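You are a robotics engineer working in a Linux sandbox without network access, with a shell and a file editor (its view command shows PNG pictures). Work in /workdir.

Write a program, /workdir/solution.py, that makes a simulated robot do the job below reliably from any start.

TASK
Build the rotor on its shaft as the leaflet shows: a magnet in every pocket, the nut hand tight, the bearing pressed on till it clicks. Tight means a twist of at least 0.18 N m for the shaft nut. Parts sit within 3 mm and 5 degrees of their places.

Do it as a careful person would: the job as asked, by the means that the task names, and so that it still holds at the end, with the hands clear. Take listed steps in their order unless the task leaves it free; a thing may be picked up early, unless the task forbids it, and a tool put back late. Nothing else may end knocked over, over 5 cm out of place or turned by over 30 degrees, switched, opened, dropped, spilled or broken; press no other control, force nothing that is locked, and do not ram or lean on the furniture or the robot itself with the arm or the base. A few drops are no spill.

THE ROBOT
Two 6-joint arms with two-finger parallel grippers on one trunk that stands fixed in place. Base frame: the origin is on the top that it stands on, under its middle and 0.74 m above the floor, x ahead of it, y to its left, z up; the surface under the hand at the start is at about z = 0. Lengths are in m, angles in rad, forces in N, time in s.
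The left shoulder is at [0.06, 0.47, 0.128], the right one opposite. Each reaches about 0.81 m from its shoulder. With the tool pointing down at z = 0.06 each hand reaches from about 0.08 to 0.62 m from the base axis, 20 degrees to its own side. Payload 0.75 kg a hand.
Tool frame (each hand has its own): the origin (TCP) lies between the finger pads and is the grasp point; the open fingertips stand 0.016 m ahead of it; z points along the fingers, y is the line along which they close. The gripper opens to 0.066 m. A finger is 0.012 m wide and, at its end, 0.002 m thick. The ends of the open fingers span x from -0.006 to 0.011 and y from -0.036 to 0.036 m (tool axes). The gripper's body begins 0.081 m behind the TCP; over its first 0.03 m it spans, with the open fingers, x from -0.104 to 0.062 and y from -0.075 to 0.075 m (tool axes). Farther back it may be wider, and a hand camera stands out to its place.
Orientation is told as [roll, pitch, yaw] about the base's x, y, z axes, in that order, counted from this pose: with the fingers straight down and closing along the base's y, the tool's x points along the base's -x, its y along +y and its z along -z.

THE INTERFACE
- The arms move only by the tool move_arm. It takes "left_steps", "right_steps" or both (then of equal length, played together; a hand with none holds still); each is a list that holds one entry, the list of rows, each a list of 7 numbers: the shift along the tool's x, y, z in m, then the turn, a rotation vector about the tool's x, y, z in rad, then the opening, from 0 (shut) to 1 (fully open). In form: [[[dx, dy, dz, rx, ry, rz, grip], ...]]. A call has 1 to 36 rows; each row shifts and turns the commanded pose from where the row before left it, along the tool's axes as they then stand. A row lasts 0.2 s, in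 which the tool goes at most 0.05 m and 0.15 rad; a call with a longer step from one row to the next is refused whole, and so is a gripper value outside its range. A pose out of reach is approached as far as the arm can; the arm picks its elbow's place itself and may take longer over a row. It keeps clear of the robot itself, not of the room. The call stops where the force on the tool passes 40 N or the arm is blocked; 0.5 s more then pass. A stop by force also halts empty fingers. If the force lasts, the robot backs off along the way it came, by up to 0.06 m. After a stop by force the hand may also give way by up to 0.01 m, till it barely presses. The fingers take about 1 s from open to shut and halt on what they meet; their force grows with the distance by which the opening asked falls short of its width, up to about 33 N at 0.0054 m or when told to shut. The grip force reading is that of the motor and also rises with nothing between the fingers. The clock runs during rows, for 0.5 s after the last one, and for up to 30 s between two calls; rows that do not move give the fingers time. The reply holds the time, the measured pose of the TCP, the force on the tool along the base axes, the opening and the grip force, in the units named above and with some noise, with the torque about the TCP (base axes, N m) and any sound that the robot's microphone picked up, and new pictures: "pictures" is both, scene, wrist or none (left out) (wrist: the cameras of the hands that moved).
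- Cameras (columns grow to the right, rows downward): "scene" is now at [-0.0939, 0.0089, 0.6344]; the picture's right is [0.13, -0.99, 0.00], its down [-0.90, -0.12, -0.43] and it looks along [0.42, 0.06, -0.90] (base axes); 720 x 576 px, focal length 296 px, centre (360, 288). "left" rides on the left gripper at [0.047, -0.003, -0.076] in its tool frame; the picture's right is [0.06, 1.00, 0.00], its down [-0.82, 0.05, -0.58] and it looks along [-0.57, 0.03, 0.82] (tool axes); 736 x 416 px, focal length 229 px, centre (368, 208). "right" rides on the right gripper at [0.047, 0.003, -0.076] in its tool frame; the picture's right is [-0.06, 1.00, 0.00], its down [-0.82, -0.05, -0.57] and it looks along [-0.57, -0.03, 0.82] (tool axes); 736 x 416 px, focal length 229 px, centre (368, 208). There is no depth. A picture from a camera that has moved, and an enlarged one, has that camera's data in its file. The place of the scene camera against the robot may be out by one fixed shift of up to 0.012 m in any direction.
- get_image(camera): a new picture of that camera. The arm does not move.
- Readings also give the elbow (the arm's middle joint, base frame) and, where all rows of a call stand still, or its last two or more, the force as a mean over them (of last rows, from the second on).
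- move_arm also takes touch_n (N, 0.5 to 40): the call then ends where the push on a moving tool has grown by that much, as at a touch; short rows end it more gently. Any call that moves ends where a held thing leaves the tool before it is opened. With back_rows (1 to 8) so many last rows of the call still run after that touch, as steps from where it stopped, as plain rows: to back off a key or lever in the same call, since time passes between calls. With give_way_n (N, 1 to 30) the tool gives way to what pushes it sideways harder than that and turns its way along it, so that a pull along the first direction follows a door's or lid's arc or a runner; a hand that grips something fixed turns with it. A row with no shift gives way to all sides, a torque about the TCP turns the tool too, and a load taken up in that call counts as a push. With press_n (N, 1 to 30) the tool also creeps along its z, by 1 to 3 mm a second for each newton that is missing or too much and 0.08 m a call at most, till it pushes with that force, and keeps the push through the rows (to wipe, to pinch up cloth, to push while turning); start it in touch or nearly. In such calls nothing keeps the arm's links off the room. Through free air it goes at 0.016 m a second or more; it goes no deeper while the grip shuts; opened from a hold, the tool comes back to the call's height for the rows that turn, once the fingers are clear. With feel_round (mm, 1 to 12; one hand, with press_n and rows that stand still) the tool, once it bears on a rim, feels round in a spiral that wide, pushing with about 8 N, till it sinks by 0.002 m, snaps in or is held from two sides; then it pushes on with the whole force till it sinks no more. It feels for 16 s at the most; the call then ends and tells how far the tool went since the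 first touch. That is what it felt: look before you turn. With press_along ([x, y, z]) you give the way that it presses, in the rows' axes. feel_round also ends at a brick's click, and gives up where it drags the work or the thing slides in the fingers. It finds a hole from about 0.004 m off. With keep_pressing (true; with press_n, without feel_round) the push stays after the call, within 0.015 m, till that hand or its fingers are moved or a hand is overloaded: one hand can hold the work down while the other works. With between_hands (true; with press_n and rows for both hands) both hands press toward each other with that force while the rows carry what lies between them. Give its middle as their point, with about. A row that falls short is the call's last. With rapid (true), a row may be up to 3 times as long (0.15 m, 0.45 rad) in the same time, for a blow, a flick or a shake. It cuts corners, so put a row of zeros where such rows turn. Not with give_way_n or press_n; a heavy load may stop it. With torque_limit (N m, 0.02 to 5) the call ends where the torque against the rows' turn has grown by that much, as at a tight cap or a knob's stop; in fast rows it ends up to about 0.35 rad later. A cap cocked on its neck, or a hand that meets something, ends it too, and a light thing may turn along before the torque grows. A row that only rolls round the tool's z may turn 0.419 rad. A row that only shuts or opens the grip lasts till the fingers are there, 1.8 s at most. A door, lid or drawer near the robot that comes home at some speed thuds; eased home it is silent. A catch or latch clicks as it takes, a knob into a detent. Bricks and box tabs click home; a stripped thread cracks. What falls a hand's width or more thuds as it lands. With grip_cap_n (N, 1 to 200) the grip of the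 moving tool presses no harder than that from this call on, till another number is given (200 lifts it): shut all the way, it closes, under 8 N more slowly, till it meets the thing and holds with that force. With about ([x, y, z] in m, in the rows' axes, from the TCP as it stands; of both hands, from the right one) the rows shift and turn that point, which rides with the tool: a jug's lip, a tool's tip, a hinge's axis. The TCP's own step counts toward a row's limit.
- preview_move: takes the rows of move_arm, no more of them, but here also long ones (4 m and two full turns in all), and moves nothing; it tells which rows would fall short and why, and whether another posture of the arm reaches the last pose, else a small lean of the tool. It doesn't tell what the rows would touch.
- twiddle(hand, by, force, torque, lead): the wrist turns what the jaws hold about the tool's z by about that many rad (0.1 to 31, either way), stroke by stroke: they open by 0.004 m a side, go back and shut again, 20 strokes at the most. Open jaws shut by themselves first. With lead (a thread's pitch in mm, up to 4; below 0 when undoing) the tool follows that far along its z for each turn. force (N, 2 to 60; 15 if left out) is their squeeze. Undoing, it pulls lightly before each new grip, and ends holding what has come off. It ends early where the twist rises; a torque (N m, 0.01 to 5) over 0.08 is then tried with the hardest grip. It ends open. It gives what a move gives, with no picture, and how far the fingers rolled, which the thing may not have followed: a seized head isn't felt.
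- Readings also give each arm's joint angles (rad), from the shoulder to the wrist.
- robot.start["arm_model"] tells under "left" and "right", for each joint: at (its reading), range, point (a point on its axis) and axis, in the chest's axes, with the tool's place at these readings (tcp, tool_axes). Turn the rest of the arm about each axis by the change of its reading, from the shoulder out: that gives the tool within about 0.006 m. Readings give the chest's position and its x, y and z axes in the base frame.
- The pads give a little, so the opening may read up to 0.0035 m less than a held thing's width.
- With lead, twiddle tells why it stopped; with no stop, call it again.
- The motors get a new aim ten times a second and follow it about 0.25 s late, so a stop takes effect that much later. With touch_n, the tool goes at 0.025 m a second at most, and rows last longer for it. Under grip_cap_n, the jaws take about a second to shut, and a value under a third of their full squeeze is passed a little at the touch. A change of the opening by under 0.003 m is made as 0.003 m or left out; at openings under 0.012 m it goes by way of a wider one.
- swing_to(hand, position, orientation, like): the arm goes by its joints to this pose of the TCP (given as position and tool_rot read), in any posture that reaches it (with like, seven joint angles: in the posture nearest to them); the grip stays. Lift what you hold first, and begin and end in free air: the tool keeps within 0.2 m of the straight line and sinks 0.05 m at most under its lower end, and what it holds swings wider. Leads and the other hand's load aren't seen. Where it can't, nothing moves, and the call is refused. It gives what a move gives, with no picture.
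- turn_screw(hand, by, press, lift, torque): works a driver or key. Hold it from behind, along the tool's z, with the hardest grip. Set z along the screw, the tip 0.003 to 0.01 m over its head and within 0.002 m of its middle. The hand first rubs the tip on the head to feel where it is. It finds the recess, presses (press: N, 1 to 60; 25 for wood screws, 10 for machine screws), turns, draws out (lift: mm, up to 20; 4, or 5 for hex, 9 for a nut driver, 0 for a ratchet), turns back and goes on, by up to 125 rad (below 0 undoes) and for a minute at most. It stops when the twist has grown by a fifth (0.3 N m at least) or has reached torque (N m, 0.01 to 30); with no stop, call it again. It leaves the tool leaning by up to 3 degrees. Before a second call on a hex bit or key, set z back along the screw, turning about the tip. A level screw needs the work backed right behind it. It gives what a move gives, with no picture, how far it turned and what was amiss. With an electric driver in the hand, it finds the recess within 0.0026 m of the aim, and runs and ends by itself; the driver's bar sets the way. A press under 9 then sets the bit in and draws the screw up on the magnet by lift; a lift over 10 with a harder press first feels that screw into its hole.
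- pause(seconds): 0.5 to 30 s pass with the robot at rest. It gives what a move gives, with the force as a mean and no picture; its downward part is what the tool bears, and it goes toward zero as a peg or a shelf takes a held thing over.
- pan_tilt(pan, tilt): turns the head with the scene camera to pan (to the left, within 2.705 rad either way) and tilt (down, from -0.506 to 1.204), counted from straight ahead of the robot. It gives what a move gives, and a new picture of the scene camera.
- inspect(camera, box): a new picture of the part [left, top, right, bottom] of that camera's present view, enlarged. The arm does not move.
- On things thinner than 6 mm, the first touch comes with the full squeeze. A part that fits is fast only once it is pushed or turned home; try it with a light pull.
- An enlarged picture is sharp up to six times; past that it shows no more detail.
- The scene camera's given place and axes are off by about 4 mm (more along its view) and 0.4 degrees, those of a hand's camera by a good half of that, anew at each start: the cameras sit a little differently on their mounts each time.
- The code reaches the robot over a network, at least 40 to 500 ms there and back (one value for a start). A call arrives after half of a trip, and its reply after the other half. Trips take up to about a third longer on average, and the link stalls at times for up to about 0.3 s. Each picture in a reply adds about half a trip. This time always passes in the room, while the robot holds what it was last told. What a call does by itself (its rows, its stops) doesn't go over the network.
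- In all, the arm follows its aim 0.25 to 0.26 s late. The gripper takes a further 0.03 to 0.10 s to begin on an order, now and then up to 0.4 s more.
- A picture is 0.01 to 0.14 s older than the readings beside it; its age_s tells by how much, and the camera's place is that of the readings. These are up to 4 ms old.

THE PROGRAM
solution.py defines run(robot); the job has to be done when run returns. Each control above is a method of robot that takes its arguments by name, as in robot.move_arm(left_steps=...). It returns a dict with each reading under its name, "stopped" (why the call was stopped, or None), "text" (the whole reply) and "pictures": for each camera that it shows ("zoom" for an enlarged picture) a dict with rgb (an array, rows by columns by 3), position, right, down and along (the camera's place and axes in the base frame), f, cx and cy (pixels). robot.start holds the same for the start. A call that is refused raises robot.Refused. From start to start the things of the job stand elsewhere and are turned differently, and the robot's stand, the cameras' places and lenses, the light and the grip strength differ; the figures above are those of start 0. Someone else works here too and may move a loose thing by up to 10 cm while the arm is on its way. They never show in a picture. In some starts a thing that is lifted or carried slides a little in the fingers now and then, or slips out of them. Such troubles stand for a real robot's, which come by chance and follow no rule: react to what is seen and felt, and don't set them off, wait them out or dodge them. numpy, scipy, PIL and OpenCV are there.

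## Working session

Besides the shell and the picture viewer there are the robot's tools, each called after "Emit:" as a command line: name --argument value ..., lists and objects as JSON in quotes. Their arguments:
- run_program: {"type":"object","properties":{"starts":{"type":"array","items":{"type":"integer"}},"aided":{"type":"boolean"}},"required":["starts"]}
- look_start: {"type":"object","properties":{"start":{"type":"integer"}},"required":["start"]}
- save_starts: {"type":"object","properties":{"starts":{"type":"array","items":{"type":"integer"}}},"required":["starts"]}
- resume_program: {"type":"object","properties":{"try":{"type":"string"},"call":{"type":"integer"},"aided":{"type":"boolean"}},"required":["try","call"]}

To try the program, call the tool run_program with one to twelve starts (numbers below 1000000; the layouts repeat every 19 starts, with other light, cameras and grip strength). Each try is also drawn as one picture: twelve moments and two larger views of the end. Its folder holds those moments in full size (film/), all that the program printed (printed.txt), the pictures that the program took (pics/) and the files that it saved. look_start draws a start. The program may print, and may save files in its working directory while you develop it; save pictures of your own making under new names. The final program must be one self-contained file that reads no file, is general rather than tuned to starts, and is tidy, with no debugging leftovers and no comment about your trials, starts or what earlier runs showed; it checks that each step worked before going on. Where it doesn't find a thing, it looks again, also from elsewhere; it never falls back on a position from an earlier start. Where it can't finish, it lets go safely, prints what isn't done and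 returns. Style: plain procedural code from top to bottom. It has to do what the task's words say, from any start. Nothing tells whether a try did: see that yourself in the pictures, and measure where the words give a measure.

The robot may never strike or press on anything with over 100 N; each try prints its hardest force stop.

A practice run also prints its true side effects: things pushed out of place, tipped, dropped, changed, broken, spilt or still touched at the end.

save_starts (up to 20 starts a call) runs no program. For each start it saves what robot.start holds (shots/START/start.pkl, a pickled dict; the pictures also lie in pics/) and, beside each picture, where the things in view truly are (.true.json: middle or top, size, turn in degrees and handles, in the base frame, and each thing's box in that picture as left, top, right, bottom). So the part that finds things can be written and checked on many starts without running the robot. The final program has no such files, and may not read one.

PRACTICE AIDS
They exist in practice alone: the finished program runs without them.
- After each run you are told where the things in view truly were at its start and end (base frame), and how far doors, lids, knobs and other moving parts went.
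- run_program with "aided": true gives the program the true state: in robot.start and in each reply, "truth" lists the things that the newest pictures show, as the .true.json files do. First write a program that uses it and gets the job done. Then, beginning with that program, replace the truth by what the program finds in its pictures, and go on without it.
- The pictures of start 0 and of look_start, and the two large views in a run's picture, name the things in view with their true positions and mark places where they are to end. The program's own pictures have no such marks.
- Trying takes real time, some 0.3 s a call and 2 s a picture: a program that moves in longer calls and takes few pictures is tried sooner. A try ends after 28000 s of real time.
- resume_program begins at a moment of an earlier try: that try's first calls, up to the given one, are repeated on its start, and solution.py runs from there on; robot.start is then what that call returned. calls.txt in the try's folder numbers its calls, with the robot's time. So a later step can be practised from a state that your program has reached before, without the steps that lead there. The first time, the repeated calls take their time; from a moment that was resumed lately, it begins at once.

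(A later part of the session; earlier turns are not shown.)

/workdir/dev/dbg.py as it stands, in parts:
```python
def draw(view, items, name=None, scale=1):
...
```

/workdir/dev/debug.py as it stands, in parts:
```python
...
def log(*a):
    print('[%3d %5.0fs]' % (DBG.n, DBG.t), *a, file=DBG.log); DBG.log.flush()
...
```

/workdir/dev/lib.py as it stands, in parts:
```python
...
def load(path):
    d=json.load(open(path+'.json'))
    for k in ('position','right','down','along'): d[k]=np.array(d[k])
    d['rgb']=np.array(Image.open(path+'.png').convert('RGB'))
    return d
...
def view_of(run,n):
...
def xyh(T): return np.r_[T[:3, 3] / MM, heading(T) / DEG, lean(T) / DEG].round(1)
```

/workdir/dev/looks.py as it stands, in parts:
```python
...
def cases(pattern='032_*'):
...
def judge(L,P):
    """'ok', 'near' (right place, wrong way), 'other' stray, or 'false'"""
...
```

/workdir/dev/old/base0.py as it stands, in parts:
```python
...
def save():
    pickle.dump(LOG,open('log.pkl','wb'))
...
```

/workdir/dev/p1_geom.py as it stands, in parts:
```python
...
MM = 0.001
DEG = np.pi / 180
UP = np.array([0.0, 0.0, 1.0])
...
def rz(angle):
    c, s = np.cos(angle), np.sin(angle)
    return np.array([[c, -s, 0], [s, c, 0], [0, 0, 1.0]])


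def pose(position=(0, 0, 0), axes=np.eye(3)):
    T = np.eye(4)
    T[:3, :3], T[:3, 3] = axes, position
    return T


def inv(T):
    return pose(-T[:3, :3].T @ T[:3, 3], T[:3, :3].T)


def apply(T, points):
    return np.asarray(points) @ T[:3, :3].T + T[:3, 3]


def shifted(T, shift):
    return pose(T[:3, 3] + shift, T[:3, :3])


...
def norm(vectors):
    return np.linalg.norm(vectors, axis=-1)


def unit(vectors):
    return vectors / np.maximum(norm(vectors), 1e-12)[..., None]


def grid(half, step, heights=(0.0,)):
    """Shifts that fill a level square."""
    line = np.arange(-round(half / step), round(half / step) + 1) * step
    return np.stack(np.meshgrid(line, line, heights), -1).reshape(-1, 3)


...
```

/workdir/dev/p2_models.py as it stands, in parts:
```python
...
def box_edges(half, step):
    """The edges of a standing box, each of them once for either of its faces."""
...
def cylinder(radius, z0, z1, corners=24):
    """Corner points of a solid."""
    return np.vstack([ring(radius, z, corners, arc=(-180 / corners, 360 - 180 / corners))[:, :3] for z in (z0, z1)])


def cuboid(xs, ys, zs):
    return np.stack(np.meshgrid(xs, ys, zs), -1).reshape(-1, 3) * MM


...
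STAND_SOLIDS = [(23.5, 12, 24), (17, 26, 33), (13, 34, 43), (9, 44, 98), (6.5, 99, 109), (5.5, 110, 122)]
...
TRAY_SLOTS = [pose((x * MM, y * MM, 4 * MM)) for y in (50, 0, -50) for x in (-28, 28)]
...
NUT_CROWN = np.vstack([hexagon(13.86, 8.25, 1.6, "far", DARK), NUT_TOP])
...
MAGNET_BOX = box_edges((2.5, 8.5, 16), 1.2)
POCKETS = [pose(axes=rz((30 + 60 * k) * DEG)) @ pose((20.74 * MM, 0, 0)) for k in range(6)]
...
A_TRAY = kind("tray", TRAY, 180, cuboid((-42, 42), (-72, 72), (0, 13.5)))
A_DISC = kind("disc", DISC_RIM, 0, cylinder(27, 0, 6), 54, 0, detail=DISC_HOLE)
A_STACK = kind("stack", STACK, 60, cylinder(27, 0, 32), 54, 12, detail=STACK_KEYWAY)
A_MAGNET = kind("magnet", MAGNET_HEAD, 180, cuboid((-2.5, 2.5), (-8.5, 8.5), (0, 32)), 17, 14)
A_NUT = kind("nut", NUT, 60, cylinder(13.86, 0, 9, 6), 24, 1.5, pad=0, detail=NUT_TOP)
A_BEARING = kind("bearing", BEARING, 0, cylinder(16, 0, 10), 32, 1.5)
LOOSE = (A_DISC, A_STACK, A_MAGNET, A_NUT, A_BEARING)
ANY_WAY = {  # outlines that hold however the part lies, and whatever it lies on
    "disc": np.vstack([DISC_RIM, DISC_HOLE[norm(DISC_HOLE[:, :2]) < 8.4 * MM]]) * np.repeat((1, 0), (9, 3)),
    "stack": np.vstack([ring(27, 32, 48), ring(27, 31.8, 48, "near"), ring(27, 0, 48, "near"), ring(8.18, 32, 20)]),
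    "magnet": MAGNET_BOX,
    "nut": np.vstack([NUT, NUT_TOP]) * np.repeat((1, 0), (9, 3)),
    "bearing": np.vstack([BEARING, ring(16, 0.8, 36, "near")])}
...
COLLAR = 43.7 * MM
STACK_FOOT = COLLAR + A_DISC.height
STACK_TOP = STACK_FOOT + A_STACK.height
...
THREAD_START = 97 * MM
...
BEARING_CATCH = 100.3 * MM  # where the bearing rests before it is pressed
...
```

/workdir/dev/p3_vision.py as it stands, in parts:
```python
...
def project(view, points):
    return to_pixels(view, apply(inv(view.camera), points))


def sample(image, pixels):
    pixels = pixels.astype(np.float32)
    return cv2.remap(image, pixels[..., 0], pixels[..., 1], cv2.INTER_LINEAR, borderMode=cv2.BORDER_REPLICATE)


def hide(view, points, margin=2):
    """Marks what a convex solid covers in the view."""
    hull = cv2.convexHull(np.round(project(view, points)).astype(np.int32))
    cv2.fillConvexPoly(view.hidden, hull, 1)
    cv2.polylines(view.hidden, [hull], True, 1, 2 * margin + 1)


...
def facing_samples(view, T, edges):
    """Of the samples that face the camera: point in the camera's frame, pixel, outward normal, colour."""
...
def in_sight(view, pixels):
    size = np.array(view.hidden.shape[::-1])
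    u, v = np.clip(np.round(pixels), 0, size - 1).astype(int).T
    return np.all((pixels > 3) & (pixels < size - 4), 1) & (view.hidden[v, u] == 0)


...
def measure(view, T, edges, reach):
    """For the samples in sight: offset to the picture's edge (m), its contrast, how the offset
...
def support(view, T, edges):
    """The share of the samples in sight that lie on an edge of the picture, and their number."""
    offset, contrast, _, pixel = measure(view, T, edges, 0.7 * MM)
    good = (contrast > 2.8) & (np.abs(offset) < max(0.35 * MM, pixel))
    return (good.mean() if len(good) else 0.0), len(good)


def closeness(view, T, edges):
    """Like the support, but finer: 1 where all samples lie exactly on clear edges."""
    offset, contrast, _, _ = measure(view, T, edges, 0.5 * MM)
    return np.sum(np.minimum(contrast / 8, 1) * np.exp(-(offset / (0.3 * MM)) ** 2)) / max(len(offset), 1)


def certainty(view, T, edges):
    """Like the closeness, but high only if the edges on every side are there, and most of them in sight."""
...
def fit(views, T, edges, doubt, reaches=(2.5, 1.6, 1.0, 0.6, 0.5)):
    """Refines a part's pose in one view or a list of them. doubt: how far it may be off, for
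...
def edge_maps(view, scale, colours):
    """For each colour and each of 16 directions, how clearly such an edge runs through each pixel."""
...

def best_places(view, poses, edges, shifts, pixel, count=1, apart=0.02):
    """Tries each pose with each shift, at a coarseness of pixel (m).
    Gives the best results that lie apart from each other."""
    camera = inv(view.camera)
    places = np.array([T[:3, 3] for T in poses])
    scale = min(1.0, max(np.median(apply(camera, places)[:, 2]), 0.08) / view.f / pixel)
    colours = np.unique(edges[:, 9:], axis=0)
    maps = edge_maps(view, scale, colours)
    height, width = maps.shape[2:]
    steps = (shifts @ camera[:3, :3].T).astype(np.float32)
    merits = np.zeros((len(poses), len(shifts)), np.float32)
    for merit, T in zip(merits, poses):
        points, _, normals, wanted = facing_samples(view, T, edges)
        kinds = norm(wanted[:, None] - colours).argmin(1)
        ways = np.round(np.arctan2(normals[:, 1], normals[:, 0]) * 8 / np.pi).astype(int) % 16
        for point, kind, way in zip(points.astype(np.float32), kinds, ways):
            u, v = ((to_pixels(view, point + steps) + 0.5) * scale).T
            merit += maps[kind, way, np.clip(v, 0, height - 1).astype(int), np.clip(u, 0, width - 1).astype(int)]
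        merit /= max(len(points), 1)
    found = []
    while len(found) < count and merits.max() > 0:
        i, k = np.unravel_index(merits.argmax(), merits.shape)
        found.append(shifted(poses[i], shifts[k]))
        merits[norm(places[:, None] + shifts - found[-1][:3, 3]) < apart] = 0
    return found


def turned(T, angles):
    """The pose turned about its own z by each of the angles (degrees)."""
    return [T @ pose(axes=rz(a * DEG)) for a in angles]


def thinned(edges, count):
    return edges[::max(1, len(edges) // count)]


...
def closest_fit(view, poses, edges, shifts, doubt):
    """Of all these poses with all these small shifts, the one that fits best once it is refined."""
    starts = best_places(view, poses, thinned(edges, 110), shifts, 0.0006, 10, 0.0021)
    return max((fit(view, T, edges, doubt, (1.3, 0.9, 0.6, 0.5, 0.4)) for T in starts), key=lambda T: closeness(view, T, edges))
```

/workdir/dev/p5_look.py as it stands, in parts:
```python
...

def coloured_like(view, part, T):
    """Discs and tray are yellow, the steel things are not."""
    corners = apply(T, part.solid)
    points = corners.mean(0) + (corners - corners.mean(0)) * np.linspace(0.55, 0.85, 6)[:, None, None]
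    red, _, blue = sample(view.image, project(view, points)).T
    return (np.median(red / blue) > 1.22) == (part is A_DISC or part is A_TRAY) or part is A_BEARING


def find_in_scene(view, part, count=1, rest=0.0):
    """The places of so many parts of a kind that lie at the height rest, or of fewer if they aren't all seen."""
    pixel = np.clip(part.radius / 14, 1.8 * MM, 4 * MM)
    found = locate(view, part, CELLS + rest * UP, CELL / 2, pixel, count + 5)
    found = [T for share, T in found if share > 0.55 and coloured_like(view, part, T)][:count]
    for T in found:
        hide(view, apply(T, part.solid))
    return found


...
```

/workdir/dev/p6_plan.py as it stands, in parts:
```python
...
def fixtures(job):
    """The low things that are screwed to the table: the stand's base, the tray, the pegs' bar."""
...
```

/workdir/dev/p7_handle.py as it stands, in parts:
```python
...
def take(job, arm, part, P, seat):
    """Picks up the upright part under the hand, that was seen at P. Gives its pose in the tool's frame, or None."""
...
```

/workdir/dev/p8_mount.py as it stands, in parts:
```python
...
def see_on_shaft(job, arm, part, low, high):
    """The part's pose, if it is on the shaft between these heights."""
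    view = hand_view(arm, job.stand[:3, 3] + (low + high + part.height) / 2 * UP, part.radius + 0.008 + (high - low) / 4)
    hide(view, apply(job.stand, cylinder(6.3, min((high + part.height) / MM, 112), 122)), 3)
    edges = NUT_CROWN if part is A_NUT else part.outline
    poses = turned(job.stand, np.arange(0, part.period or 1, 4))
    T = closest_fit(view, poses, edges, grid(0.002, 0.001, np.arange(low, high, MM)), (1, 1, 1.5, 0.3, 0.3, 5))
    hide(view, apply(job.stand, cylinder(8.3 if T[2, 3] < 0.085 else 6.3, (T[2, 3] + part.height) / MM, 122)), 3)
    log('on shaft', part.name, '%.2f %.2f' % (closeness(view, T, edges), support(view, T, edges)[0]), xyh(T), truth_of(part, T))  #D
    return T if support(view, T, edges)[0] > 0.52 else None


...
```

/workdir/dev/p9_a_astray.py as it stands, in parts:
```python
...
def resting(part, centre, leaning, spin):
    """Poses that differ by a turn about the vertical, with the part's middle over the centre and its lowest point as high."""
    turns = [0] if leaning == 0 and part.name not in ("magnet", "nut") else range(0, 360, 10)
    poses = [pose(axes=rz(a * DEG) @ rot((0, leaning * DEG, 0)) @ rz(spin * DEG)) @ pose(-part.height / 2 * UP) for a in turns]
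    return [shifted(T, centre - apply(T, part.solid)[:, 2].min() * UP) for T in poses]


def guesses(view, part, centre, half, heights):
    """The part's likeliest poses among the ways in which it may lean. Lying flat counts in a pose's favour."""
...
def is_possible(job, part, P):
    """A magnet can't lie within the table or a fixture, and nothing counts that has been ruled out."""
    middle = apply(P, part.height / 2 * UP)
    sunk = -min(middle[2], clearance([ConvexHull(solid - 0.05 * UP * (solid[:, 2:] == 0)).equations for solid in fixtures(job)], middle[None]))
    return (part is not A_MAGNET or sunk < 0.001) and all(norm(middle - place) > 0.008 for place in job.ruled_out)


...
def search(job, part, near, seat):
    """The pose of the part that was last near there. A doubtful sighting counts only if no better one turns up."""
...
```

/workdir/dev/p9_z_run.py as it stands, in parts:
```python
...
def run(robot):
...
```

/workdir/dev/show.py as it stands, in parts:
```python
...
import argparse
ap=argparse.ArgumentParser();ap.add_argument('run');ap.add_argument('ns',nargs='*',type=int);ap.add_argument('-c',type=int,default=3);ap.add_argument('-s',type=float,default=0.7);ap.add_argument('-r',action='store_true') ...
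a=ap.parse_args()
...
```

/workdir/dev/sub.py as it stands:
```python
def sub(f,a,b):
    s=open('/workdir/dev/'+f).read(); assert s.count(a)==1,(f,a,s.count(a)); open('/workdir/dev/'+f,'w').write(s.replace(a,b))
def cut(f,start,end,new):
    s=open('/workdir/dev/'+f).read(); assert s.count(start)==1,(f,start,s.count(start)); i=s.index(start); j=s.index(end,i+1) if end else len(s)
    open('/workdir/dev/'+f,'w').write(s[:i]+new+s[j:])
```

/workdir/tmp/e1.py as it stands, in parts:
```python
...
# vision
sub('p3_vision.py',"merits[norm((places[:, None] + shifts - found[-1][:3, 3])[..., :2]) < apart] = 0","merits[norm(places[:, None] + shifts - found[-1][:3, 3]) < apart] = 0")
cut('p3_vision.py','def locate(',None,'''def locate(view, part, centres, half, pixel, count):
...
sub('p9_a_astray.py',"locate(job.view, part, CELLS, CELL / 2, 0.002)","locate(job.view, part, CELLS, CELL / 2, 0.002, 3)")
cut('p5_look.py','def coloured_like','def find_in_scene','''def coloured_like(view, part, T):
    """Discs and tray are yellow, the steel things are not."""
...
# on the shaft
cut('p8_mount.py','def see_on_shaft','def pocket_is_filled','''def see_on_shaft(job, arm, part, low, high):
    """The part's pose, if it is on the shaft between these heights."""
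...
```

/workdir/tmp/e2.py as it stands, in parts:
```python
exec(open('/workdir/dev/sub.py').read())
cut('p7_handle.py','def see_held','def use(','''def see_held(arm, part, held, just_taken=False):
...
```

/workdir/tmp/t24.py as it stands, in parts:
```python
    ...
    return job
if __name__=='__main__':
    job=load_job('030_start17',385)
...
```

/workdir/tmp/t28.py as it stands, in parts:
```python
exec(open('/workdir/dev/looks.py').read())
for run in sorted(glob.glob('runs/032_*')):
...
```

```bash
cd /workdir; cat > tmp/ev.py <<'EOF'
import os; os.environ['OMP_NUM_THREADS']='1'; os.environ['OPENBLAS_NUM_THREADS']='1'
exec(open('/workdir/dev/looks.py').read())
cv2.setNumThreads(1)
from multiprocessing import Pool
exec(open('/workdir/tmp/%s.py'%sys.argv[1]).read())
C=cases()
def prep(L):
    views=[view_of(L['run'],n)[0] for n in L['ns']]
    job=SimpleNamespace(stand=L['stand'],tray=L['tray'],pegs=L['pegs'],ruled_out=[],built=L['built'])
    L['hide']=[s for s in L['loose']+L['built'] if not any(norm((s.mean(0)-c)[:2])<0.002 for c in L['strays'])]
    L['hide_loose']=[s for s in L['loose'] if not any(norm((s.mean(0)-c)[:2])<0.002 for c in L['strays'])]
    return job,views
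def one(i):
    L=C[i]; job,views=prep(L); t0=time.time()
    share,P=identify(job,L,views)
    return i,share,P,time.time()-t0
if __name__=='__main__':
    idx=[int(a) for a in sys.argv[2:]] or range(len(C))
    R=Pool(2).map(one,idx,1); pickle.dump(R,open('/workdir/tmp/res_%s.pkl'%sys.argv[1],'wb'))
    G={}
    for i,share,P,t in R:
        v,e=judge(C[i],P); G.setdefault((v if C[i]['target'] else 'NEG '+C[i]['tag']+' '+v),[]).append((share,i,e))
    for k,g in sorted(G.items()):
        g.sort(key=lambda x:x[0],reverse=not k.startswith('ok'))
        print(k,len(g),' '.join('%d:%.2f%s'%(i,s,str(e.astype(int).tolist()).replace(' ','') if k.startswith('near') else '') for s,i,e in g[:14]),'| median %.2f'%np.median([x[0] for x in g]))
    print('time %.1f'%np.mean([r[3] for r in R]))
EOF
cat > tmp/a0.py <<'EOF'
def coloured_like(*a): return True
def identify(job,L,views,part=A_MAGNET):
    centre,half,heights=L['centre'],L['half'],L['heights']; edges=ANY_WAY[part.name]; found=[]
    for view in views:
        for solid in (L['hide'] if centre[2]==0 else L['hide_loose']): hide(view,solid,3)
        found+=guesses(view,part,centre,half,heights)
    results=[]
    for _, P in found:
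        P = fit(views, P, edges, (4, 4, 6, 8, 8, 8), (4, 3, 2, 1.5, 1, 0.7))
        shares = [certainty(view, fit(view, P, edges, np.ones(6), (1.5, 1, 0.6, 0.5)), edges) for view in views]
        results.append(((sum(shares) + min(shares)) / 3 * is_possible(job, part, P), P))
    return max(results, key=lambda entry: entry[0])
EOF
time timeout 570 python3 tmp/ev.py a0
```

```text
real	9m30.010s
user	0m0.617s
sys	0m0.115s
```

```bash
cd /workdir; cat > tmp/prof.py <<'EOF'
import sys; sys.argv=['x','a0']; __name__='x'
exec(open('/workdir/tmp/ev.py').read())
import cProfile
cProfile.run('print(one(0))','/tmp/p.out')
import pstats; pstats.Stats('/tmp/p.out').sort_stats('cumtime').print_stats(12)
EOF
time python3 tmp/prof.py | cut -c1-150; pgrep -fa ev.py
```

```text
(0, np.float64(0.6859450891132198), array([[-0.06, -0.65,  0.76,  0.17],
       [ 0.01, -0.76, -0.65, -0.06],
       [ 1.  , -0.03,  0.05,  0.02],
       [ 0.  ,  0.  ,  0.  ,  1.  ]]), 13.142943382263184)
Thu Dec 24 19:04:09 2026    /tmp/p.out

         3205573 function calls (3205114 primitive calls) in 13.203 seconds

   Ordered by: cumulative time
   List reduced from 641 to 12 due to restriction <12>

   ncalls  tottime  percall  cumtime  percall filename:lineno(function)
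     11/1    0.000    0.000   13.203   13.203 {built-in method builtins.exec}
        1    0.001    0.001   13.203   13.203 <string>:1(<module>)
        1    0.000    0.000   13.202   13.202 <string>:13(one)
        1    0.000    0.000   13.143   13.143 <string>:2(identify)
        2    0.004    0.002   12.826    6.413 <string>:1503(guesses)
       74    4.177    0.056   11.981    0.162 <string>:430(best_places)
   156684    5.028    0.000    5.028    0.000 <string>:290(to_pixels)
      104    0.067    0.001    0.919    0.009 <string>:396(fit)
   300882    0.087    0.000    0.843    0.000 {method 'clip' of 'numpy.ndarray' objects}


real	0m13.917s
user	0m13.780s
sys	0m0.100s
```

```bash
cd /workdir; cat > tmp/t29.py <<'EOF'
exec(open('/workdir/dev/looks.py').read())
PARTS={p.name:p for p in LOOSE}
def nums(s): return np.array([float(x) for x in s.split()])
rows=[]
for run in sorted(glob.glob('runs/028_*')+glob.glob('runs/030_*')+glob.glob('runs/031_*')):
    L=open(run+'/log.txt').read(); run=run[5:]
    stand=nums(re.search(r'\] stand \[([^\]]*)\]',L).group(1))
    for sec in L.split('===== ')[1:]:
      ms=list(re.finditer(r'\[ *(\d+) +\d+s\] (on shaft|pocket)',sec))
      for m in ms[-1:]:
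        rows.append((sec[:8] if sec[:4]=='magn' else sec[:4].strip(),run,int(m.group(1)),pose((stand[0]*MM,stand[1]*MM,0),rz(stand[3]*DEG))))
for name,part,seat in [('firs',A_DISC,COLLAR),('stac',A_STACK,STACK_FOOT),('seco',A_DISC,STACK_TOP),('nut',A_NUT,THREAD_START),('bear',A_BEARING,BEARING_CATCH),('firs',A_STACK,STACK_FOOT),('magnet 6',A_DISC,STACK_TOP),('stac',A_DISC,STACK_TOP),('seco',A_NUT,THREAD_START),('tigh',A_BEARING,BEARING_CATCH)]:
    out=[]
    for sec,run,n,stand in [r for r in rows if r[0]==name]:
        view=view_of(run,n)[0]; low,high=seat-0.002,0.112
        hide(view, apply(stand, cylinder(6.3, min((high + part.height) / MM, 112), 122)), 3)
        edges = NUT_CROWN if part is A_NUT else part.outline
        T = closest_fit(view, turned(stand, np.arange(0, part.period or 1, 4)), edges, grid(0.002, 0.001, np.arange(low, high, MM)), (1, 1, 1.5, 0.3, 0.3, 5))
        hide(view, apply(stand, cylinder(8.3 if T[2, 3] < 0.085 else 6.3, (T[2, 3] + part.height) / MM, 122)), 3)
        out.append((T[2,3]/MM-seat/MM,support(view,T,edges)[0],closeness(view,T,edges),coloured_like(view,part,T)))
    o=np.array(out); print(name,part.name,len(o),'min',o.min(0),'2nd',np.sort(o,0)[1],'median',np.median(o,0),'max',o.max(0))
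EOF
python3 tmp/t29.py; (nohup python3 tmp/ev.py a0 > tmp/a0.txt 2>&1 &)
```

```text
firs disc 30 min [-2.39  0.98  0.84  1.  ] 2nd [-2.16  1.    0.86  1.  ] median [-1.5   1.    0.91  1.  ] max [-0.04  1.    0.96  1.  ]
stac stack 30 min [-1.22  0.95  0.77  1.  ] 2nd [-1.19  0.96  0.77  1.  ] median [-0.68  0.97  0.86  1.  ] max [0.32 1.   0.9  1.  ]
seco disc 27 min [-5.86  0.74  0.37  0.  ] 2nd [-2.24  0.86  0.72  1.  ] median [-1.4   1.    0.87  1.  ] max [-0.35  1.    0.94  1.  ]
nut nut 26 min [-1.89  0.58  0.54  1.  ] 2nd [-1.79  0.68  0.65  1.  ] median [-0.83  0.85  0.85  1.  ] max [0.88 1.   0.94 1.  ]
bear bearing 26 min [-1.    0.98  0.93  1.  ] 2nd [-1.    0.98  0.94  1.  ] median [-0.22  1.    0.96  1.  ] max [0.76 1.   0.99 1.  ]
firs stack 30 min [-1.94  0.11  0.08  0.  ] 2nd [-1.66  0.11  0.09  0.  ] median [8.11 0.16 0.12 0.  ] max [36.29  0.23  0.16  1.  ]
magnet 6 disc 27 min [-2.94  0.1   0.11  0.  ] 2nd [-2.23  0.12  0.16  0.  ] median [-0.14  0.55  0.25  0.  ] max [3.51 0.69 0.32 0.  ]
stac disc 30 min [-6.89  0.32  0.17  0.  ] 2nd [-6.75  0.38  0.21  0.  ] median [-5.79  0.83  0.42  0.  ] max [-1.33  0.98  0.54  0.  ]
seco nut 27 min [-2.18  0.23  0.22  0.  ] 2nd [-2.08  0.25  0.22  0.  ] median [7.33 0.33 0.25 0.  ] max [14.27  0.41  0.3   1.  ]
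tigh bearing 26 min [-3.07  0.09  0.06  1.  ] 2nd [-3.03  0.09  0.08  1.  ] median [-1.05  0.12  0.09  1.  ] max [3.83 0.23 0.16 1.  ]
```

```bash
cd /workdir; python3 - <<'EOF'
exec(open('/workdir/dev/sub.py').read())
cut('p5_look.py','def coloured_like','def find_in_scene','''def coloured_like(view, part, T):
    """Discs and tray are yellow, stack and stand are not. The small parts mirror what is around them."""
    corners = apply(T, part.solid)
    points = corners.mean(0) + (corners - corners.mean(0)) * np.linspace(0.55, 0.85, 6)[:, None, None]
    red, _, blue = sample(view.image, project(view, points)).T
    return part.radius < 0.02 or (np.median(red / blue) > 1.22) == (part is A_DISC or part is A_TRAY)


''')
sub('p8_mount.py',"return T if support(view, T, edges)[0] > 0.52 else None","return T if closeness(view, T, edges) > 0.42 and coloured_like(view, part, T) else None")
EOF
sleep 560; cat tmp/a0.txt
```

```text
(no output)
```

```bash
cd /workdir; while pgrep -f ev.py >/dev/null; do sleep 5; done; cat tmp/a0.txt
```

```text
NEG false false 38 9:0.45 7:0.43 107:0.38 109:0.33 65:0.31 73:0.30 1:0.30 27:0.30 118:0.28 120:0.28 82:0.27 12:0.26 114:0.25 85:0.24 | median 0.20
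NEG rotor false 24 105:0.62 74:0.59 100:0.58 86:0.56 83:0.55 25:0.54 71:0.54 67:0.54 79:0.53 46:0.52 56:0.51 91:0.51 115:0.51 17:0.50 | median 0.51
near 3 44:0.56[8,3,-5,-62,-7] 104:0.41[-8,0,-9,0,0] 113:0.27[-2,-1,9,38,9] | median 0.41
near* 1 80:0.48[0,-7,13,-35,0] | median 0.48
ok 53 8:0.44 64:0.44 18:0.51 16:0.52 13:0.53 40:0.54 116:0.55 23:0.56 37:0.57 32:0.61 38:0.61 76:0.62 20:0.62 66:0.63 | median 0.71
ok* 2 75:0.72 14:0.81 | median 0.77
time 12.5
```

```bash
cd /workdir; cat > tmp/vw.py <<'EOF'
exec(open('/workdir/dev/looks.py').read())
C=cases(); R={r[0]:r for r in pickle.load(open('/workdir/tmp/res_%s.pkl'%sys.argv[1],'rb'))}
ims=[]
for i in map(int,sys.argv[2:]):
    L=C[i]; P=R[i][2]; print(i,L['run'],L['tag'],'%.2f'%R[i][1],None if P is None else xyh(P),[(np.round(t['c']/MM),t['yaw'],t['tilt']) for t in L['target']])
    for n in L['ns']:
        v=view_of(L['run'],n)[0]; im=draw(v,[] if P is None else [(P,MAGNET_BOX[::3])])
        c=project(v,L['target'][0]['c'] if L['target'] else apply(P,0.016*UP)); c=np.clip(c,(150,150),(736-150,416-150)).astype(int)
        im=im[c[1]-150:c[1]+150,c[0]-150:c[0]+150].copy(); cv2.putText(im,'%d %.2f'%(i,R[i][1]),(5,22),0,0.6,(255,0,255),2); ims.append(im)
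while len(ims)%4: ims.append(ims[-1]*0)
Image.fromarray(np.vstack([np.hstack(ims[k:k+4]) for k in range(0,len(ims),4)])).save('/workdir/tmp/m.png')
EOF
python3 tmp/vw.py a0 44 104 113 80 9 7 105 74
```

```text
44 032_start44 true 0.56 [ 269.4 -229.4   -9.6 -165.4   28.3] [(array([ 254., -230.,    9.]), 108.0, 90)]
104 032_start50 true 0.41 [ 56.  -71.3   0.4 -20.1  90.2] [(array([ 65., -87.,   9.]), -86.0, 90)]
113 032_start51 true 0.27 [ 87.7 -80.9  23.9  98.5  37.7] [(array([ 97., -87.,  28.]), -174.0, 0)]
80 032_start47 true 0.48 [ 154.5 -145.2   12.8 -179.1   54.8] [(array([ 141., -146.,   10.]), 9.0, 62)]
9 032_start40 false 0.45 [ 107.7  214.6    0.9 -171.    84.4] []
7 032_start40 false 0.43 [107.6 215.1   1.4   7.6  85.1] []
105 032_start50 rotor 0.62 [ 72.7   8.2  70.5 -41.4  45.6] []
74 032_start47 rotor 0.59 [156.7 -57.4  50.9 -90.4   9.7] []
```

View /workdir/tmp/m.png

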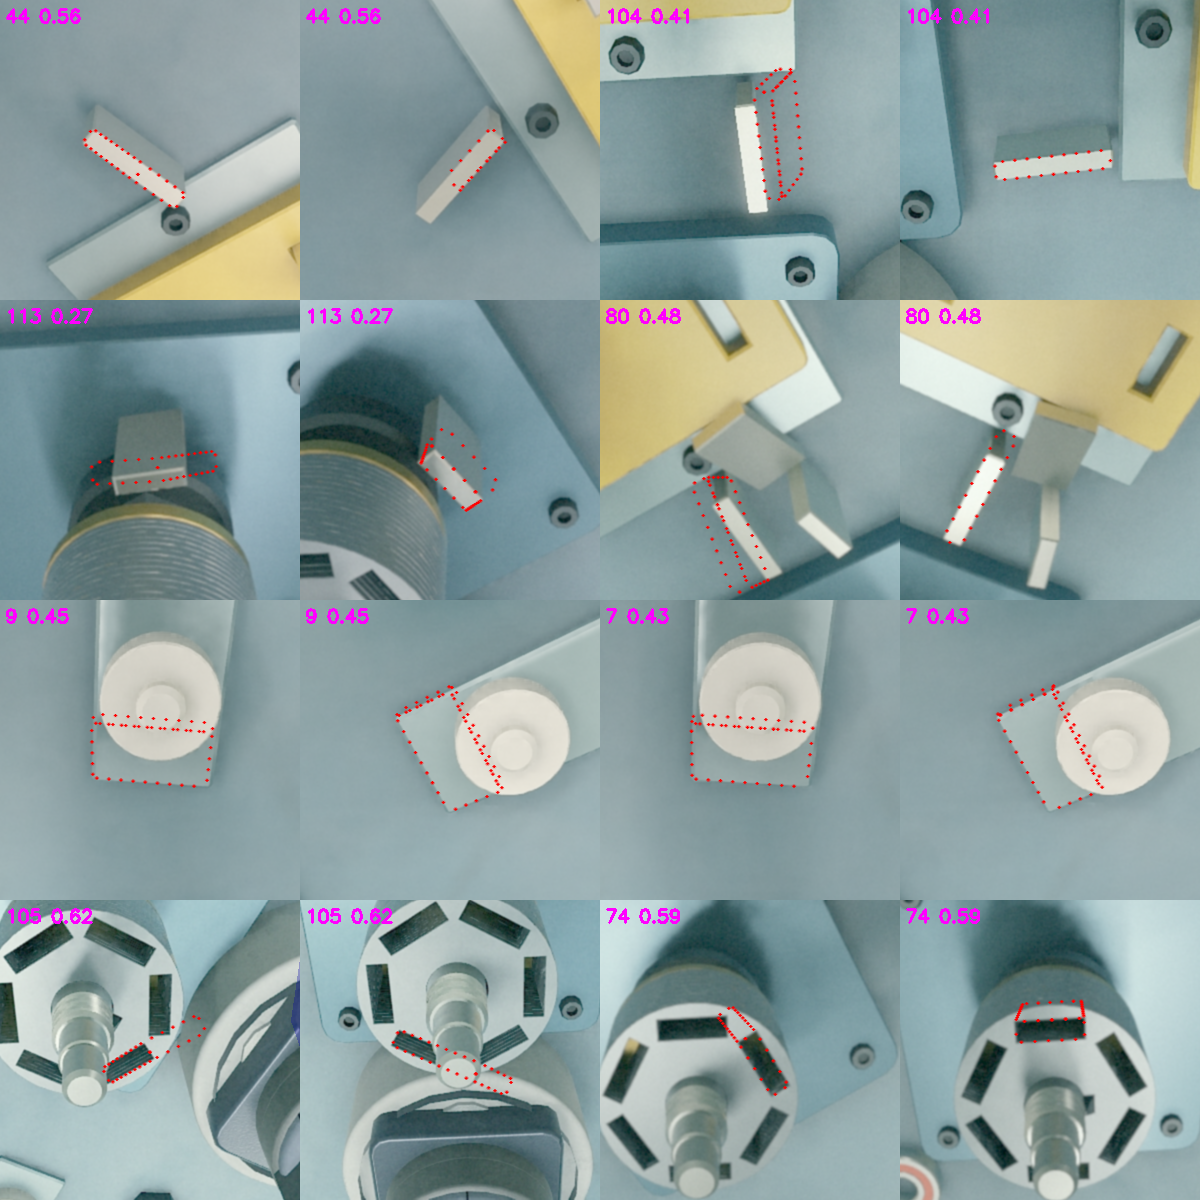

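```bash
cd /workdir; python3 - <<'EOF'
exec(open('/workdir/dev/sub.py').read())
cut('p3_vision.py','def best_places(','def turned(','''def merits_of(view, poses, edges, shifts, pixel):
    """How well the outline lies on the picture's edges, for each pose with each shift."""
    camera = inv(view.camera)
    depth = np.median(apply(camera, [T[:3, 3] for T in poses])[:, 2])
    scale = min(1.0, max(depth, 0.08) / view.f / pixel)
    colours = np.unique(edges[:, 9:], axis=0)
    maps = edge_maps(view, scale, colours)
    height, width = maps.shape[2:]
    steps = np.float32(camera[:3, :3] @ shifts.T)
    f, cx, cy = np.float32(np.r_[view.f, view.centre + 0.5] * scale)
    merits = np.zeros((len(poses), len(shifts)), np.float32)
    for merit, T in zip(merits, poses):
        points, _, normals, wanted = facing_samples(view, T, edges)
        ways = np.round(np.arctan2(normals[:, 1], normals[:, 0]) * 8 / np.pi).astype(int) % 16
        layers = np.int32(norm(wanted[:, None] - colours).argmin(1) * 16 + ways)[:, None]
        x, y, z = np.float32(points.T[:, :, None]) + steps[:, None]
        zoom = f / np.maximum(z, 0.004)
        u, v = np.int32(np.clip(x * zoom + cx, 0, width - 1)), np.int32(np.clip(y * zoom + cy, 0, height - 1))
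        merit += maps.take((layers * height + v) * width + u).sum(0) / max(len(points), 1)
    return merits


def best_places(views, poses, edges, shifts, pixel, count=1, apart=0.02):
    """Tries each pose with each shift in one view or a list of them, at a coarseness of pixel (m).
    Gives the best results that lie apart from each other."""
    merits = sum(merits_of(view, poses, edges, shifts, pixel) for view in np.atleast_1d(views)) + 1
    places, found = np.array([T[:3, 3] for T in poses]), []
    while len(found) < count and merits.any():
        i, k = np.unravel_index(merits.argmax(), merits.shape)
        found.append(shifted(poses[i], shifts[k]))
        merits[norm(places[:, None] + shifts - found[-1][:3, 3]) < apart] = 0
    return found


''')
EOF
cat > tmp/a1.py <<'EOF'
MAGNET_BOX=box_edges((2.25,8.25,15.75),1.2)+np.r_[0,0,0.25*MM,np.zeros(9)]
def identify(job,L,views,part=A_MAGNET):
    centre,half,heights=L['centre'],L['half'],L['heights']; edges=MAGNET_BOX; found=[]
    for view in views:
        for solid in (L['hide'] if centre[2]==0 else L['hide_loose']): hide(view,solid,3)
    heights=(-0.0005,0.003,0.0128) if centre[2]==0 else (-0.016,-0.004,0)
    pixel=0.0018
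    for leaning, spin in [(0, 0), *product(range(15, 91, 15), range(0,180,30))]:
        if leaning==90 and spin>90: continue
        poses=resting(part, centre, leaning, spin)
        if leaning%90==0 and spin%90==0: poses=poses[:18]
        T = best_places(views, poses, thinned(edges, 90), grid(half, pixel, heights), pixel)[0]
        found.append((leaning,spin,T))
    pickle.dump(found,open('/workdir/tmp/cache/%s_%d.pkl'%(L['run'],L['ns'][0]),'wb'))
    results=[]
    for _,_,P in found:
        P = fit(views, P, edges, (3, 3, 3, 8, 8, 8), (3, 2, 1.5, 1, 0.7))
        shares = [certainty(view, fit(view, P, edges, np.ones(6), (1.5, 1, 0.6, 0.5)), edges) for view in views]
        results.append(((sum(shares) + min(shares)) / 3 * is_possible(job, part, P), P))
    return max(results, key=lambda entry: entry[0])
EOF
mkdir -p tmp/cache; sed -i "s/'a0'/'a1'/" tmp/prof.py; python3 tmp/prof.py | cut -c1-150 | tail -18
```

```text
   Ordered by: cumulative time
   List reduced from 642 to 12 due to restriction <12>

   ncalls  tottime  percall  cumtime  percall filename:lineno(function)
     11/1    0.000    0.000    3.209    3.209 {built-in method builtins.exec}
        1    0.000    0.000    3.209    3.209 <string>:1(<module>)
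        1    0.000    0.000    3.208    3.208 <string>:13(one)
        1    0.002    0.002    3.160    3.160 <string>:2(identify)
       35    0.028    0.001    2.110    0.060 <string>:452(best_places)
       70    0.002    0.000    2.033    0.029 {built-in method builtins.sum}
      105    0.001    0.000    2.030    0.019 <string>:455(<genexpr>)
       70    0.889    0.013    2.030    0.029 <string>:430(merits_of)
      105    0.053    0.001    0.775    0.007 <string>:396(fit)
      700    0.028    0.000    0.663    0.001 <string>:355(measure)
    11751    0.010    0.000    0.405    0.000 <string>:88(norm)
      700    0.171    0.000    0.401    0.001 <string>:338(nearest_edges)
```

```bash
cd /workdir; time python3 tmp/ev.py a1
```

```text
NEG false false 38 107:0.45 12:0.42 109:0.41 7:0.37 24:0.35 9:0.35 118:0.32 82:0.29 114:0.28 1:0.27 42:0.25 65:0.24 120:0.24 53:0.23 | median 0.19
NEG rotor false 24 105:0.67 10:0.65 86:0.61 74:0.56 91:0.56 25:0.56 46:0.54 31:0.54 97:0.53 83:0.53 5:0.52 49:0.51 59:0.51 56:0.50 | median 0.51
false 1 113:0.30 | median 0.30
near 2 60:0.53[-1,2,-2,-13,0] 116:0.46[1,-2,1,-13,1] | median 0.49
near* 1 14:0.56[0,-3,8,-1,0] | median 0.56
ok 54 26:0.37 69:0.43 8:0.43 80:0.46 3:0.47 23:0.50 18:0.52 98:0.56 20:0.58 112:0.61 13:0.61 110:0.61 11:0.61 38:0.62 | median 0.68
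ok* 1 75:0.68 | median 0.68
time 2.9
real	2m56.275s
user	5m47.019s
sys	0m0.790s
```

```bash
cd /workdir; cat > tmp/feat.py <<'EOF'
import sys; sys.argv=['x','a1']; __name__='x'
exec(open('/workdir/tmp/ev.py').read())
def face_points():
    rows=[]
    for k,(face,a,b) in enumerate([(0,1,2),(1,0,2),(2,0,1)]):
        half=np.array([2.5,8.5,16])
        for s in (1,-1):
            for u in np.linspace(-1,1,max(2,int(half[a])))*(half[a]-1.7):
                for v in np.linspace(-1,1,max(2,int(half[b])))*(half[b]-1.7):
                    p=np.zeros(3); p[face]=s*half[face]; p[a]=u; p[b]=v; n=np.zeros(3); n[face]=s
                    rows.append(np.r_[(p+(0,0,16))*MM,n])
    return np.array(rows)
FP=face_points()
PTS=cuboid((-2.5,2.5),(-8.5,0,8.5),(0,8,16,24,32))
def gap_of(job,L,P):
    pts=apply(P,PTS)
    solids=[s-0.05*UP*(s[:,2:]==0) for s in fixtures(job)]+L['hide_loose']+[apply(job.stand,cylinder(*z)) for z in STAND_SOLIDS+[(27,44,81.7)]]+[cuboid((-13,13),(-13,13),(-13,0))+c for c in L['strays']][:0]
    g=np.min([pts[:,2]]+[(pts@h[:,:3].T+h[:,3]).max(1) for h in (ConvexHull(s).equations for s in solids)],0)
    hollows=[job.tray@T@pose(axes=rz(0)) for T in TRAY_SLOTS]+[job.stand@pose(STACK_FOOT*UP)@T for T in POCKETS]
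    for H in hollows:
        q=apply(inv(H),pts); g[(np.abs(q[:,0])<0.0045)&(np.abs(q[:,1])<0.0105)&(q[:,2]>-0.002)&(g<0)]=0
    return g.min()
def view_feat(view,T,edges):
    _, pixels, normals, _ = facing_samples(view, T, edges)
    offset, contrast, _, px = measure(view, T, edges, 0.5 * MM)
    seen = in_sight(view, pixels)
    if len(offset)<10: return None
    outward = (normals * np.sign(np.sum(normals * (pixels - pixels.mean(0)), 1))[:, None])[seen]
    p=apply(T,FP[:,:3]); n=FP[:,3:]@T[:3,:3].T; c=np.sum(n*unit(view.camera[:3,3]-p),1); vis=c>0.25
    if not hasattr(view,'grad'): view.grad=np.hypot(*[norm(cv2.Sobel(view.image,cv2.CV_32F,*o))/4 for o in ((1,0),(0,1))])
    pp=project(view,p); vis&=in_sight(view,pp)
    clutter=sample(view.grad,pp[vis][None])[0] if vis.any() else np.zeros(0)
    top=n[:,2]>n[:,2].max()-1e-6
    around=project(view,apply(T,0.016*UP)+cylinder(24,0,0))
    bright=np.median(sample(view.image,pp[top][None]))/np.median(sample(view.image,around[None]))
    return dict(offset=offset,contrast=contrast,outward=outward,seen=seen,pixels=pixels[seen],px=px,clutter=clutter,bright=bright)
def work(i):
    L=C[i]; job,views=prep(L); edges=MAGNET_BOX
    for view in views:
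        for solid in (L['hide'] if L['centre'][2]==0 else L['hide_loose']): hide(view,solid,3)
    out=[]
    for leaning,spin,P in pickle.load(open('/workdir/tmp/cache/%s_%d.pkl'%(L['run'],L['ns'][0]),'rb')):
        P = fit(views, P, edges, (3, 3, 3, 8, 8, 8), (2.5, 1.5, 1, 0.7))
        Ts=[fit(view, P, edges, (1,1,1,1,1,1), (1.5, 1, 0.6, 0.5)) for view in views]
        out.append(dict(cls=(leaning,spin),P=P,Ts=Ts,f=[view_feat(v,T,edges) for v,T in zip(views,Ts)],gap=gap_of(job,L,P),verdict=judge(L,P)))
    return out
import __main__; __main__.work=work; work.__module__='__main__'
R=Pool(2).map(work,range(len(C)),1)
pickle.dump([(dict(tag=L['tag'],target=L['target']),r) for L,r in zip(C,R)],open('/workdir/tmp/feat.pkl','wb'))
EOF
time python3 tmp/feat.py; cat > tmp/sc.py <<'EOF'
import pickle,sys,numpy as np
F=pickle.load(open('/workdir/tmp/feat.pkl','rb')); MM=0.001
def cert(f,sig=0.35,pw=2,sat=8,floor=0.02,kappa=12):
    if f is None: return 0.
    if ('alike',kappa) not in f: f['alike',kappa]=np.exp(kappa*(f['outward']@f['outward'].T-1))
    a=f['alike',kappa]; g=np.minimum(f['contrast']/sat,1)*np.exp(-np.abs(f['offset']/(sig*MM))**pw)
    good=a@g/a.sum(1)
    return np.exp(np.average(np.log(good+floor),weights=1/a.sum(1)))*min(1,1.5*f['seen'].mean())
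def report(name,score,pick=None):
    G={}
    for i,(L,r) in enumerate(F):
        c=max(r,key=pick or score); v=c['verdict'][0].rstrip('*')
        G.setdefault(v if L['target'] else 'N'+L['tag'][0],[]).append((score(c),i))
    pos=np.array([s for s,_ in G['ok']]); neg=np.array([s for k in G if k!='ok' and k!='near' for s,_ in G[k]])
    print(name,'| ok',len(pos),' '.join('%d:%.2f'%(i,s) for s,i in sorted(G['ok'])[:5]),'med %.2f'%np.median(pos),'|',' | '.join(k+' '+' '.join('%d:%.2f'%(i,s) for s,i in sorted(G[k],reverse=True)[:4]) for k in sorted(G) if k!='ok'),'| inv',int((pos[:,None]<neg).sum()))
def both(c,**k):
    s=[cert(f,**k) for f in c['f']]; return (sum(s)+min(s))/3
def phys(c,tol=0.002,w=0.003): return np.exp(-(max(abs(c['gap'])-tol,0)/w)**2)
def clut(c,th=10): return np.mean(np.concatenate([f['clutter'] for f in c['f'] if f]+[[0]])>th)
def bright(c): return np.mean([f['bright'] for f in c['f'] if f] or [0])
if __name__=='__main__':
    report('base',both)
    best=[max((c for c in r if c['verdict'][0].startswith('ok')),key=both,default=None) for L,r in F if L['target']]
    print('no ok candidate',[i for (i,L),b in zip([(i,L) for i,(L,r) in enumerate(F) if L['target']],best) if b is None]); best=[b for b in best if b]
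    neg=[max(r,key=both) for L,r in F if not L['target']]; neg=[c for c in neg if both(c)>0.3]
    for nm,fn in [('gap',lambda c:c['gap']/MM),('clut',clut),('bright',bright),('dis',lambda c:np.linalg.norm(c['Ts'][0][:3,3]-c['Ts'][1][:3,3])/MM)]:
        print(nm,np.percentile([fn(c) for c in best],[0,3,10,50,90,97,100]).round(2),'neg',np.percentile([fn(c) for c in neg],[0,3,10,50,90,97,100]).round(2))
    report('phys',lambda c:both(c)*phys(c))
    for k in [dict(sig=0.5,pw=4),dict(sig=0.5,pw=4,sat=5),dict(sig=0.4,pw=4,sat=6),dict(sig=0.5,pw=4,kappa=4),dict(sig=0.5,pw=4,floor=0.1)]: report(str(k),lambda c:both(c,**k)*phys(c))
EOF
python3 tmp/sc.py
```

```text
base | ok 53 69:0.42 8:0.45 80:0.46 13:0.49 3:0.50 med 0.68 | Nf 12:0.44 9:0.39 109:0.39 107:0.36 | Nr 105:0.67 49:0.62 86:0.61 91:0.58 | near 44:0.62 14:0.60 60:0.51 26:0.40 | inv 143
no ok candidate [113]
gap [-9.49 -5.92 -3.26 -0.49  0.58  1.03  1.94] neg [-13.44 -12.76 -12.35  -3.24   0.     0.     0.  ]
clut [0.   0.01 0.03 0.06 0.17 0.21 0.25] neg [0.09 0.11 0.16 0.45 0.64 0.69 0.69]
bright [0.89 0.97 1.09 1.32 1.52 1.59 1.64] neg [0.61 0.7  0.75 0.97 1.09 1.26 1.28]
dis [0.3  0.45 0.65 1.18 2.31 2.66 3.08] neg [0.22 0.25 0.35 0.83 1.5  2.01 2.37]
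phys | ok 53 26:0.32 8:0.39 69:0.42 80:0.46 13:0.48 med 0.68 | Nf 107:0.36 109:0.34 114:0.29 118:0.25 | Nr 105:0.67 49:0.62 86:0.61 91:0.58 | false 113:0.20 | near 78:0.59 44:0.58 14:0.54 60:0.46 | inv 156
{'sig': 0.5, 'pw': 4} | ok 53 26:0.36 69:0.46 8:0.50 80:0.55 3:0.59 med 0.78 | Nf 107:0.42 109:0.42 114:0.36 118:0.32 | Nr 105:0.78 86:0.73 49:0.72 46:0.71 | false 113:0.25 | near 78:0.70 44:0.64 14:0.64 60:0.57 | inv 156
{'sig': 0.5, 'pw': 4, 'sat': 5} | ok 51 26:0.36 8:0.56 23:0.64 3:0.64 13:0.65 med 0.84 | Nf 107:0.56 109:0.56 114:0.41 118:0.40 | Nr 105:0.80 86:0.75 49:0.73 46:0.72 | false 113:0.34 | near 78:0.75 14:0.65 44:0.64 60:0.63 | inv 105
{'sig': 0.4, 'pw': 4, 'sat': 6} | ok 52 26:0.34 69:0.46 8:0.47 23:0.54 3:0.57 med 0.75 | Nf 107:0.47 109:0.45 114:0.35 118:0.33 | Nr 105:0.76 49:0.69 86:0.68 46:0.66 | false 113:0.26 | near 78:0.68 44:0.62 14:0.60 60:0.54 | inv 149
{'sig': 0.5, 'pw': 4, 'kappa': 4} | ok 52 26:0.49 69:0.58 8:0.59 80:0.62 3:0.63 med 0.79 | Nf 107:0.50 109:0.50 1:0.45 118:0.41 | Nr 105:0.77 86:0.74 49:0.73 46:0.72 | false 113:0.38 | near 78:0.73 44:0.70 14:0.63 13:0.63 | inv 110
{'sig': 0.5, 'pw': 4, 'floor': 0.1} | ok 53 26:0.47 69:0.60 8:0.60 3:0.68 13:0.68 med 0.86 | Nf 107:0.51 109:0.50 114:0.44 118:0.42 | Nr 105:0.86 86:0.82 49:0.80 46:0.80 | false 113:0.36 | near 78:0.79 44:0.75 14:0.73 60:0.66 | inv 142
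real	0m52.416s
user	1m41.759s
sys	0m1.021s
```

```bash
cd /workdir; cat > tmp/sc2.py <<'EOF'
__name__='x'; exec(open('/workdir/tmp/sc.py').read())
def show(i,k=3,sc=both):
    L,r=F[i]; print(i,L['tag'],[(t['centre'],t['tilt']) for t in L['target']])
    top=sorted(r,key=sc,reverse=True)[:k]; top+=[c for c in sorted(r,key=sc,reverse=True) if c['verdict'][0]=='ok'][:1]
    for c in top: print('   %.2f'%sc(c),['%.2f'%cert(f) for f in c['f']],c['cls'],c['verdict'][0],'' if c['verdict'][1] is None else c['verdict'][1].astype(int),'gap %.1f clut %.2f br %.2f'%(c['gap']/MM,clut(c),bright(c)),[len(f['offset']) for f in c['f'] if f])
if len(sys.argv)>1:
    for i in map(int,sys.argv[1:]): show(i,2)
EOF
python3 tmp/sc2.py 26 8 69 78 44 14 60 113
```

```text
26 true [([0.003, -0.164, 0.012], 90)]
   0.40 ['0.18', '0.85'] (90, 30) near [-1  0 -6 -1  0] gap -4.4 clut 0.10 br 1.32 [135, 88]
   0.38 ['0.24', '0.64'] (75, 30) ok [ 0 -1 -4 -2 -1] gap -3.3 clut 0.07 br 1.32 [67, 96]
   0.38 ['0.24', '0.64'] (75, 30) ok [ 0 -1 -4 -2 -1] gap -3.3 clut 0.07 br 1.32 [67, 96]
8 unseen [([0.122, -0.141, 0.02], 0)]
   0.45 ['0.33', '0.68'] (15, 60) ok [-1  2 -1  8 -4] gap -9.5 clut 0.17 br 1.24 [132, 176]
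   0.41 ['0.38', '0.45'] (90, 0) near [ -5  -5  -9  85 -90] gap -6.3 clut 0.18 br 1.09 [116, 140]
   0.45 ['0.33', '0.68'] (15, 60) ok [-1  2 -1  8 -4] gap -9.5 clut 0.17 br 1.24 [132, 176]
69 true [([0.24, -0.126, 0.009], 90)]
   0.42 ['0.52', '0.37'] (90, 90) ok [ 0  0 -2 -1  0] gap -2.0 clut 0.17 br 1.59 [176, 176]
   0.36 ['0.52', '0.28'] (60, 120) near [ -2   3   2 -21   0] gap -2.5 clut 0.29 br 0.85 [140, 140]
   0.42 ['0.52', '0.37'] (90, 90) ok [ 0  0 -2 -1  0] gap -2.0 clut 0.17 br 1.59 [176, 176]
78 unseen [([0.179, -0.287, 0.023], 16)]
   0.73 ['0.72', '0.76'] (15, 90) ok [-2 -1  0  0 -3] gap -5.3 clut 0.25 br 1.31 [176, 176]
   0.59 ['0.71', '0.53'] (15, 150) near [-1  0  5  0 -3] gap -1.9 clut 0.21 br 1.27 [176, 176]
   0.73 ['0.72', '0.76'] (15, 90) ok [-2 -1  0  0 -3] gap -5.3 clut 0.25 br 1.31 [176, 176]
44 true [([0.247, -0.247, 0.009], 90)]
   0.62 ['0.70', '0.58'] (60, 120) near [  6   1   3 -37   0] gap -4.1 clut 0.10 br 1.30 [96, 96]
   0.62 ['0.70', '0.58'] (45, 120) near [  6   1   3 -37   0] gap -4.1 clut 0.09 br 1.30 [96, 96]
   0.40 ['0.33', '0.56'] (90, 60) ok [ 5  2  5 -6  0] gap 0.5 clut 0.11 br 1.29 [96, 96]
14 true [([0.182, -0.126, 0.03], 0)]
   0.60 ['0.83', '0.48'] (15, 90) near* [ 0 -2  5 -1  1] gap -2.9 clut 0.28 br 1.14 [116, 116]
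   0.46 ['0.78', '0.31'] (15, 120) ok* [ 4 -1  0  0 -3] gap -7.4 clut 0.13 br 1.09 [36, 116]
60 true [([0.197, -0.08, 0.017], 90)]
   0.51 ['0.67', '0.43'] (75, 150) near [  0   2  -2 -13  -1] gap -6.1 clut 0.13 br 1.21 [116, 176]
   0.51 ['0.42', '0.68'] (90, 30) ok [-1  1 -4 -1  0] gap -3.5 clut 0.09 br 1.17 [176, 176]
   0.51 ['0.42', '0.68'] (90, 30) ok [-1  1 -4 -1  0] gap -3.5 clut 0.09 br 1.17 [176, 176]
113 true [([0.098, -0.082, 0.028], 0)]
   0.26 ['0.27', '0.26'] (0, 0) near [ 0  0 -6  6  1] gap -6.5 clut 0.11 br 1.28 [57, 148]
   0.26 ['0.28', '0.25'] (90, 30) false  gap -9.9 clut 0.06 br 1.02 [176, 140]
```

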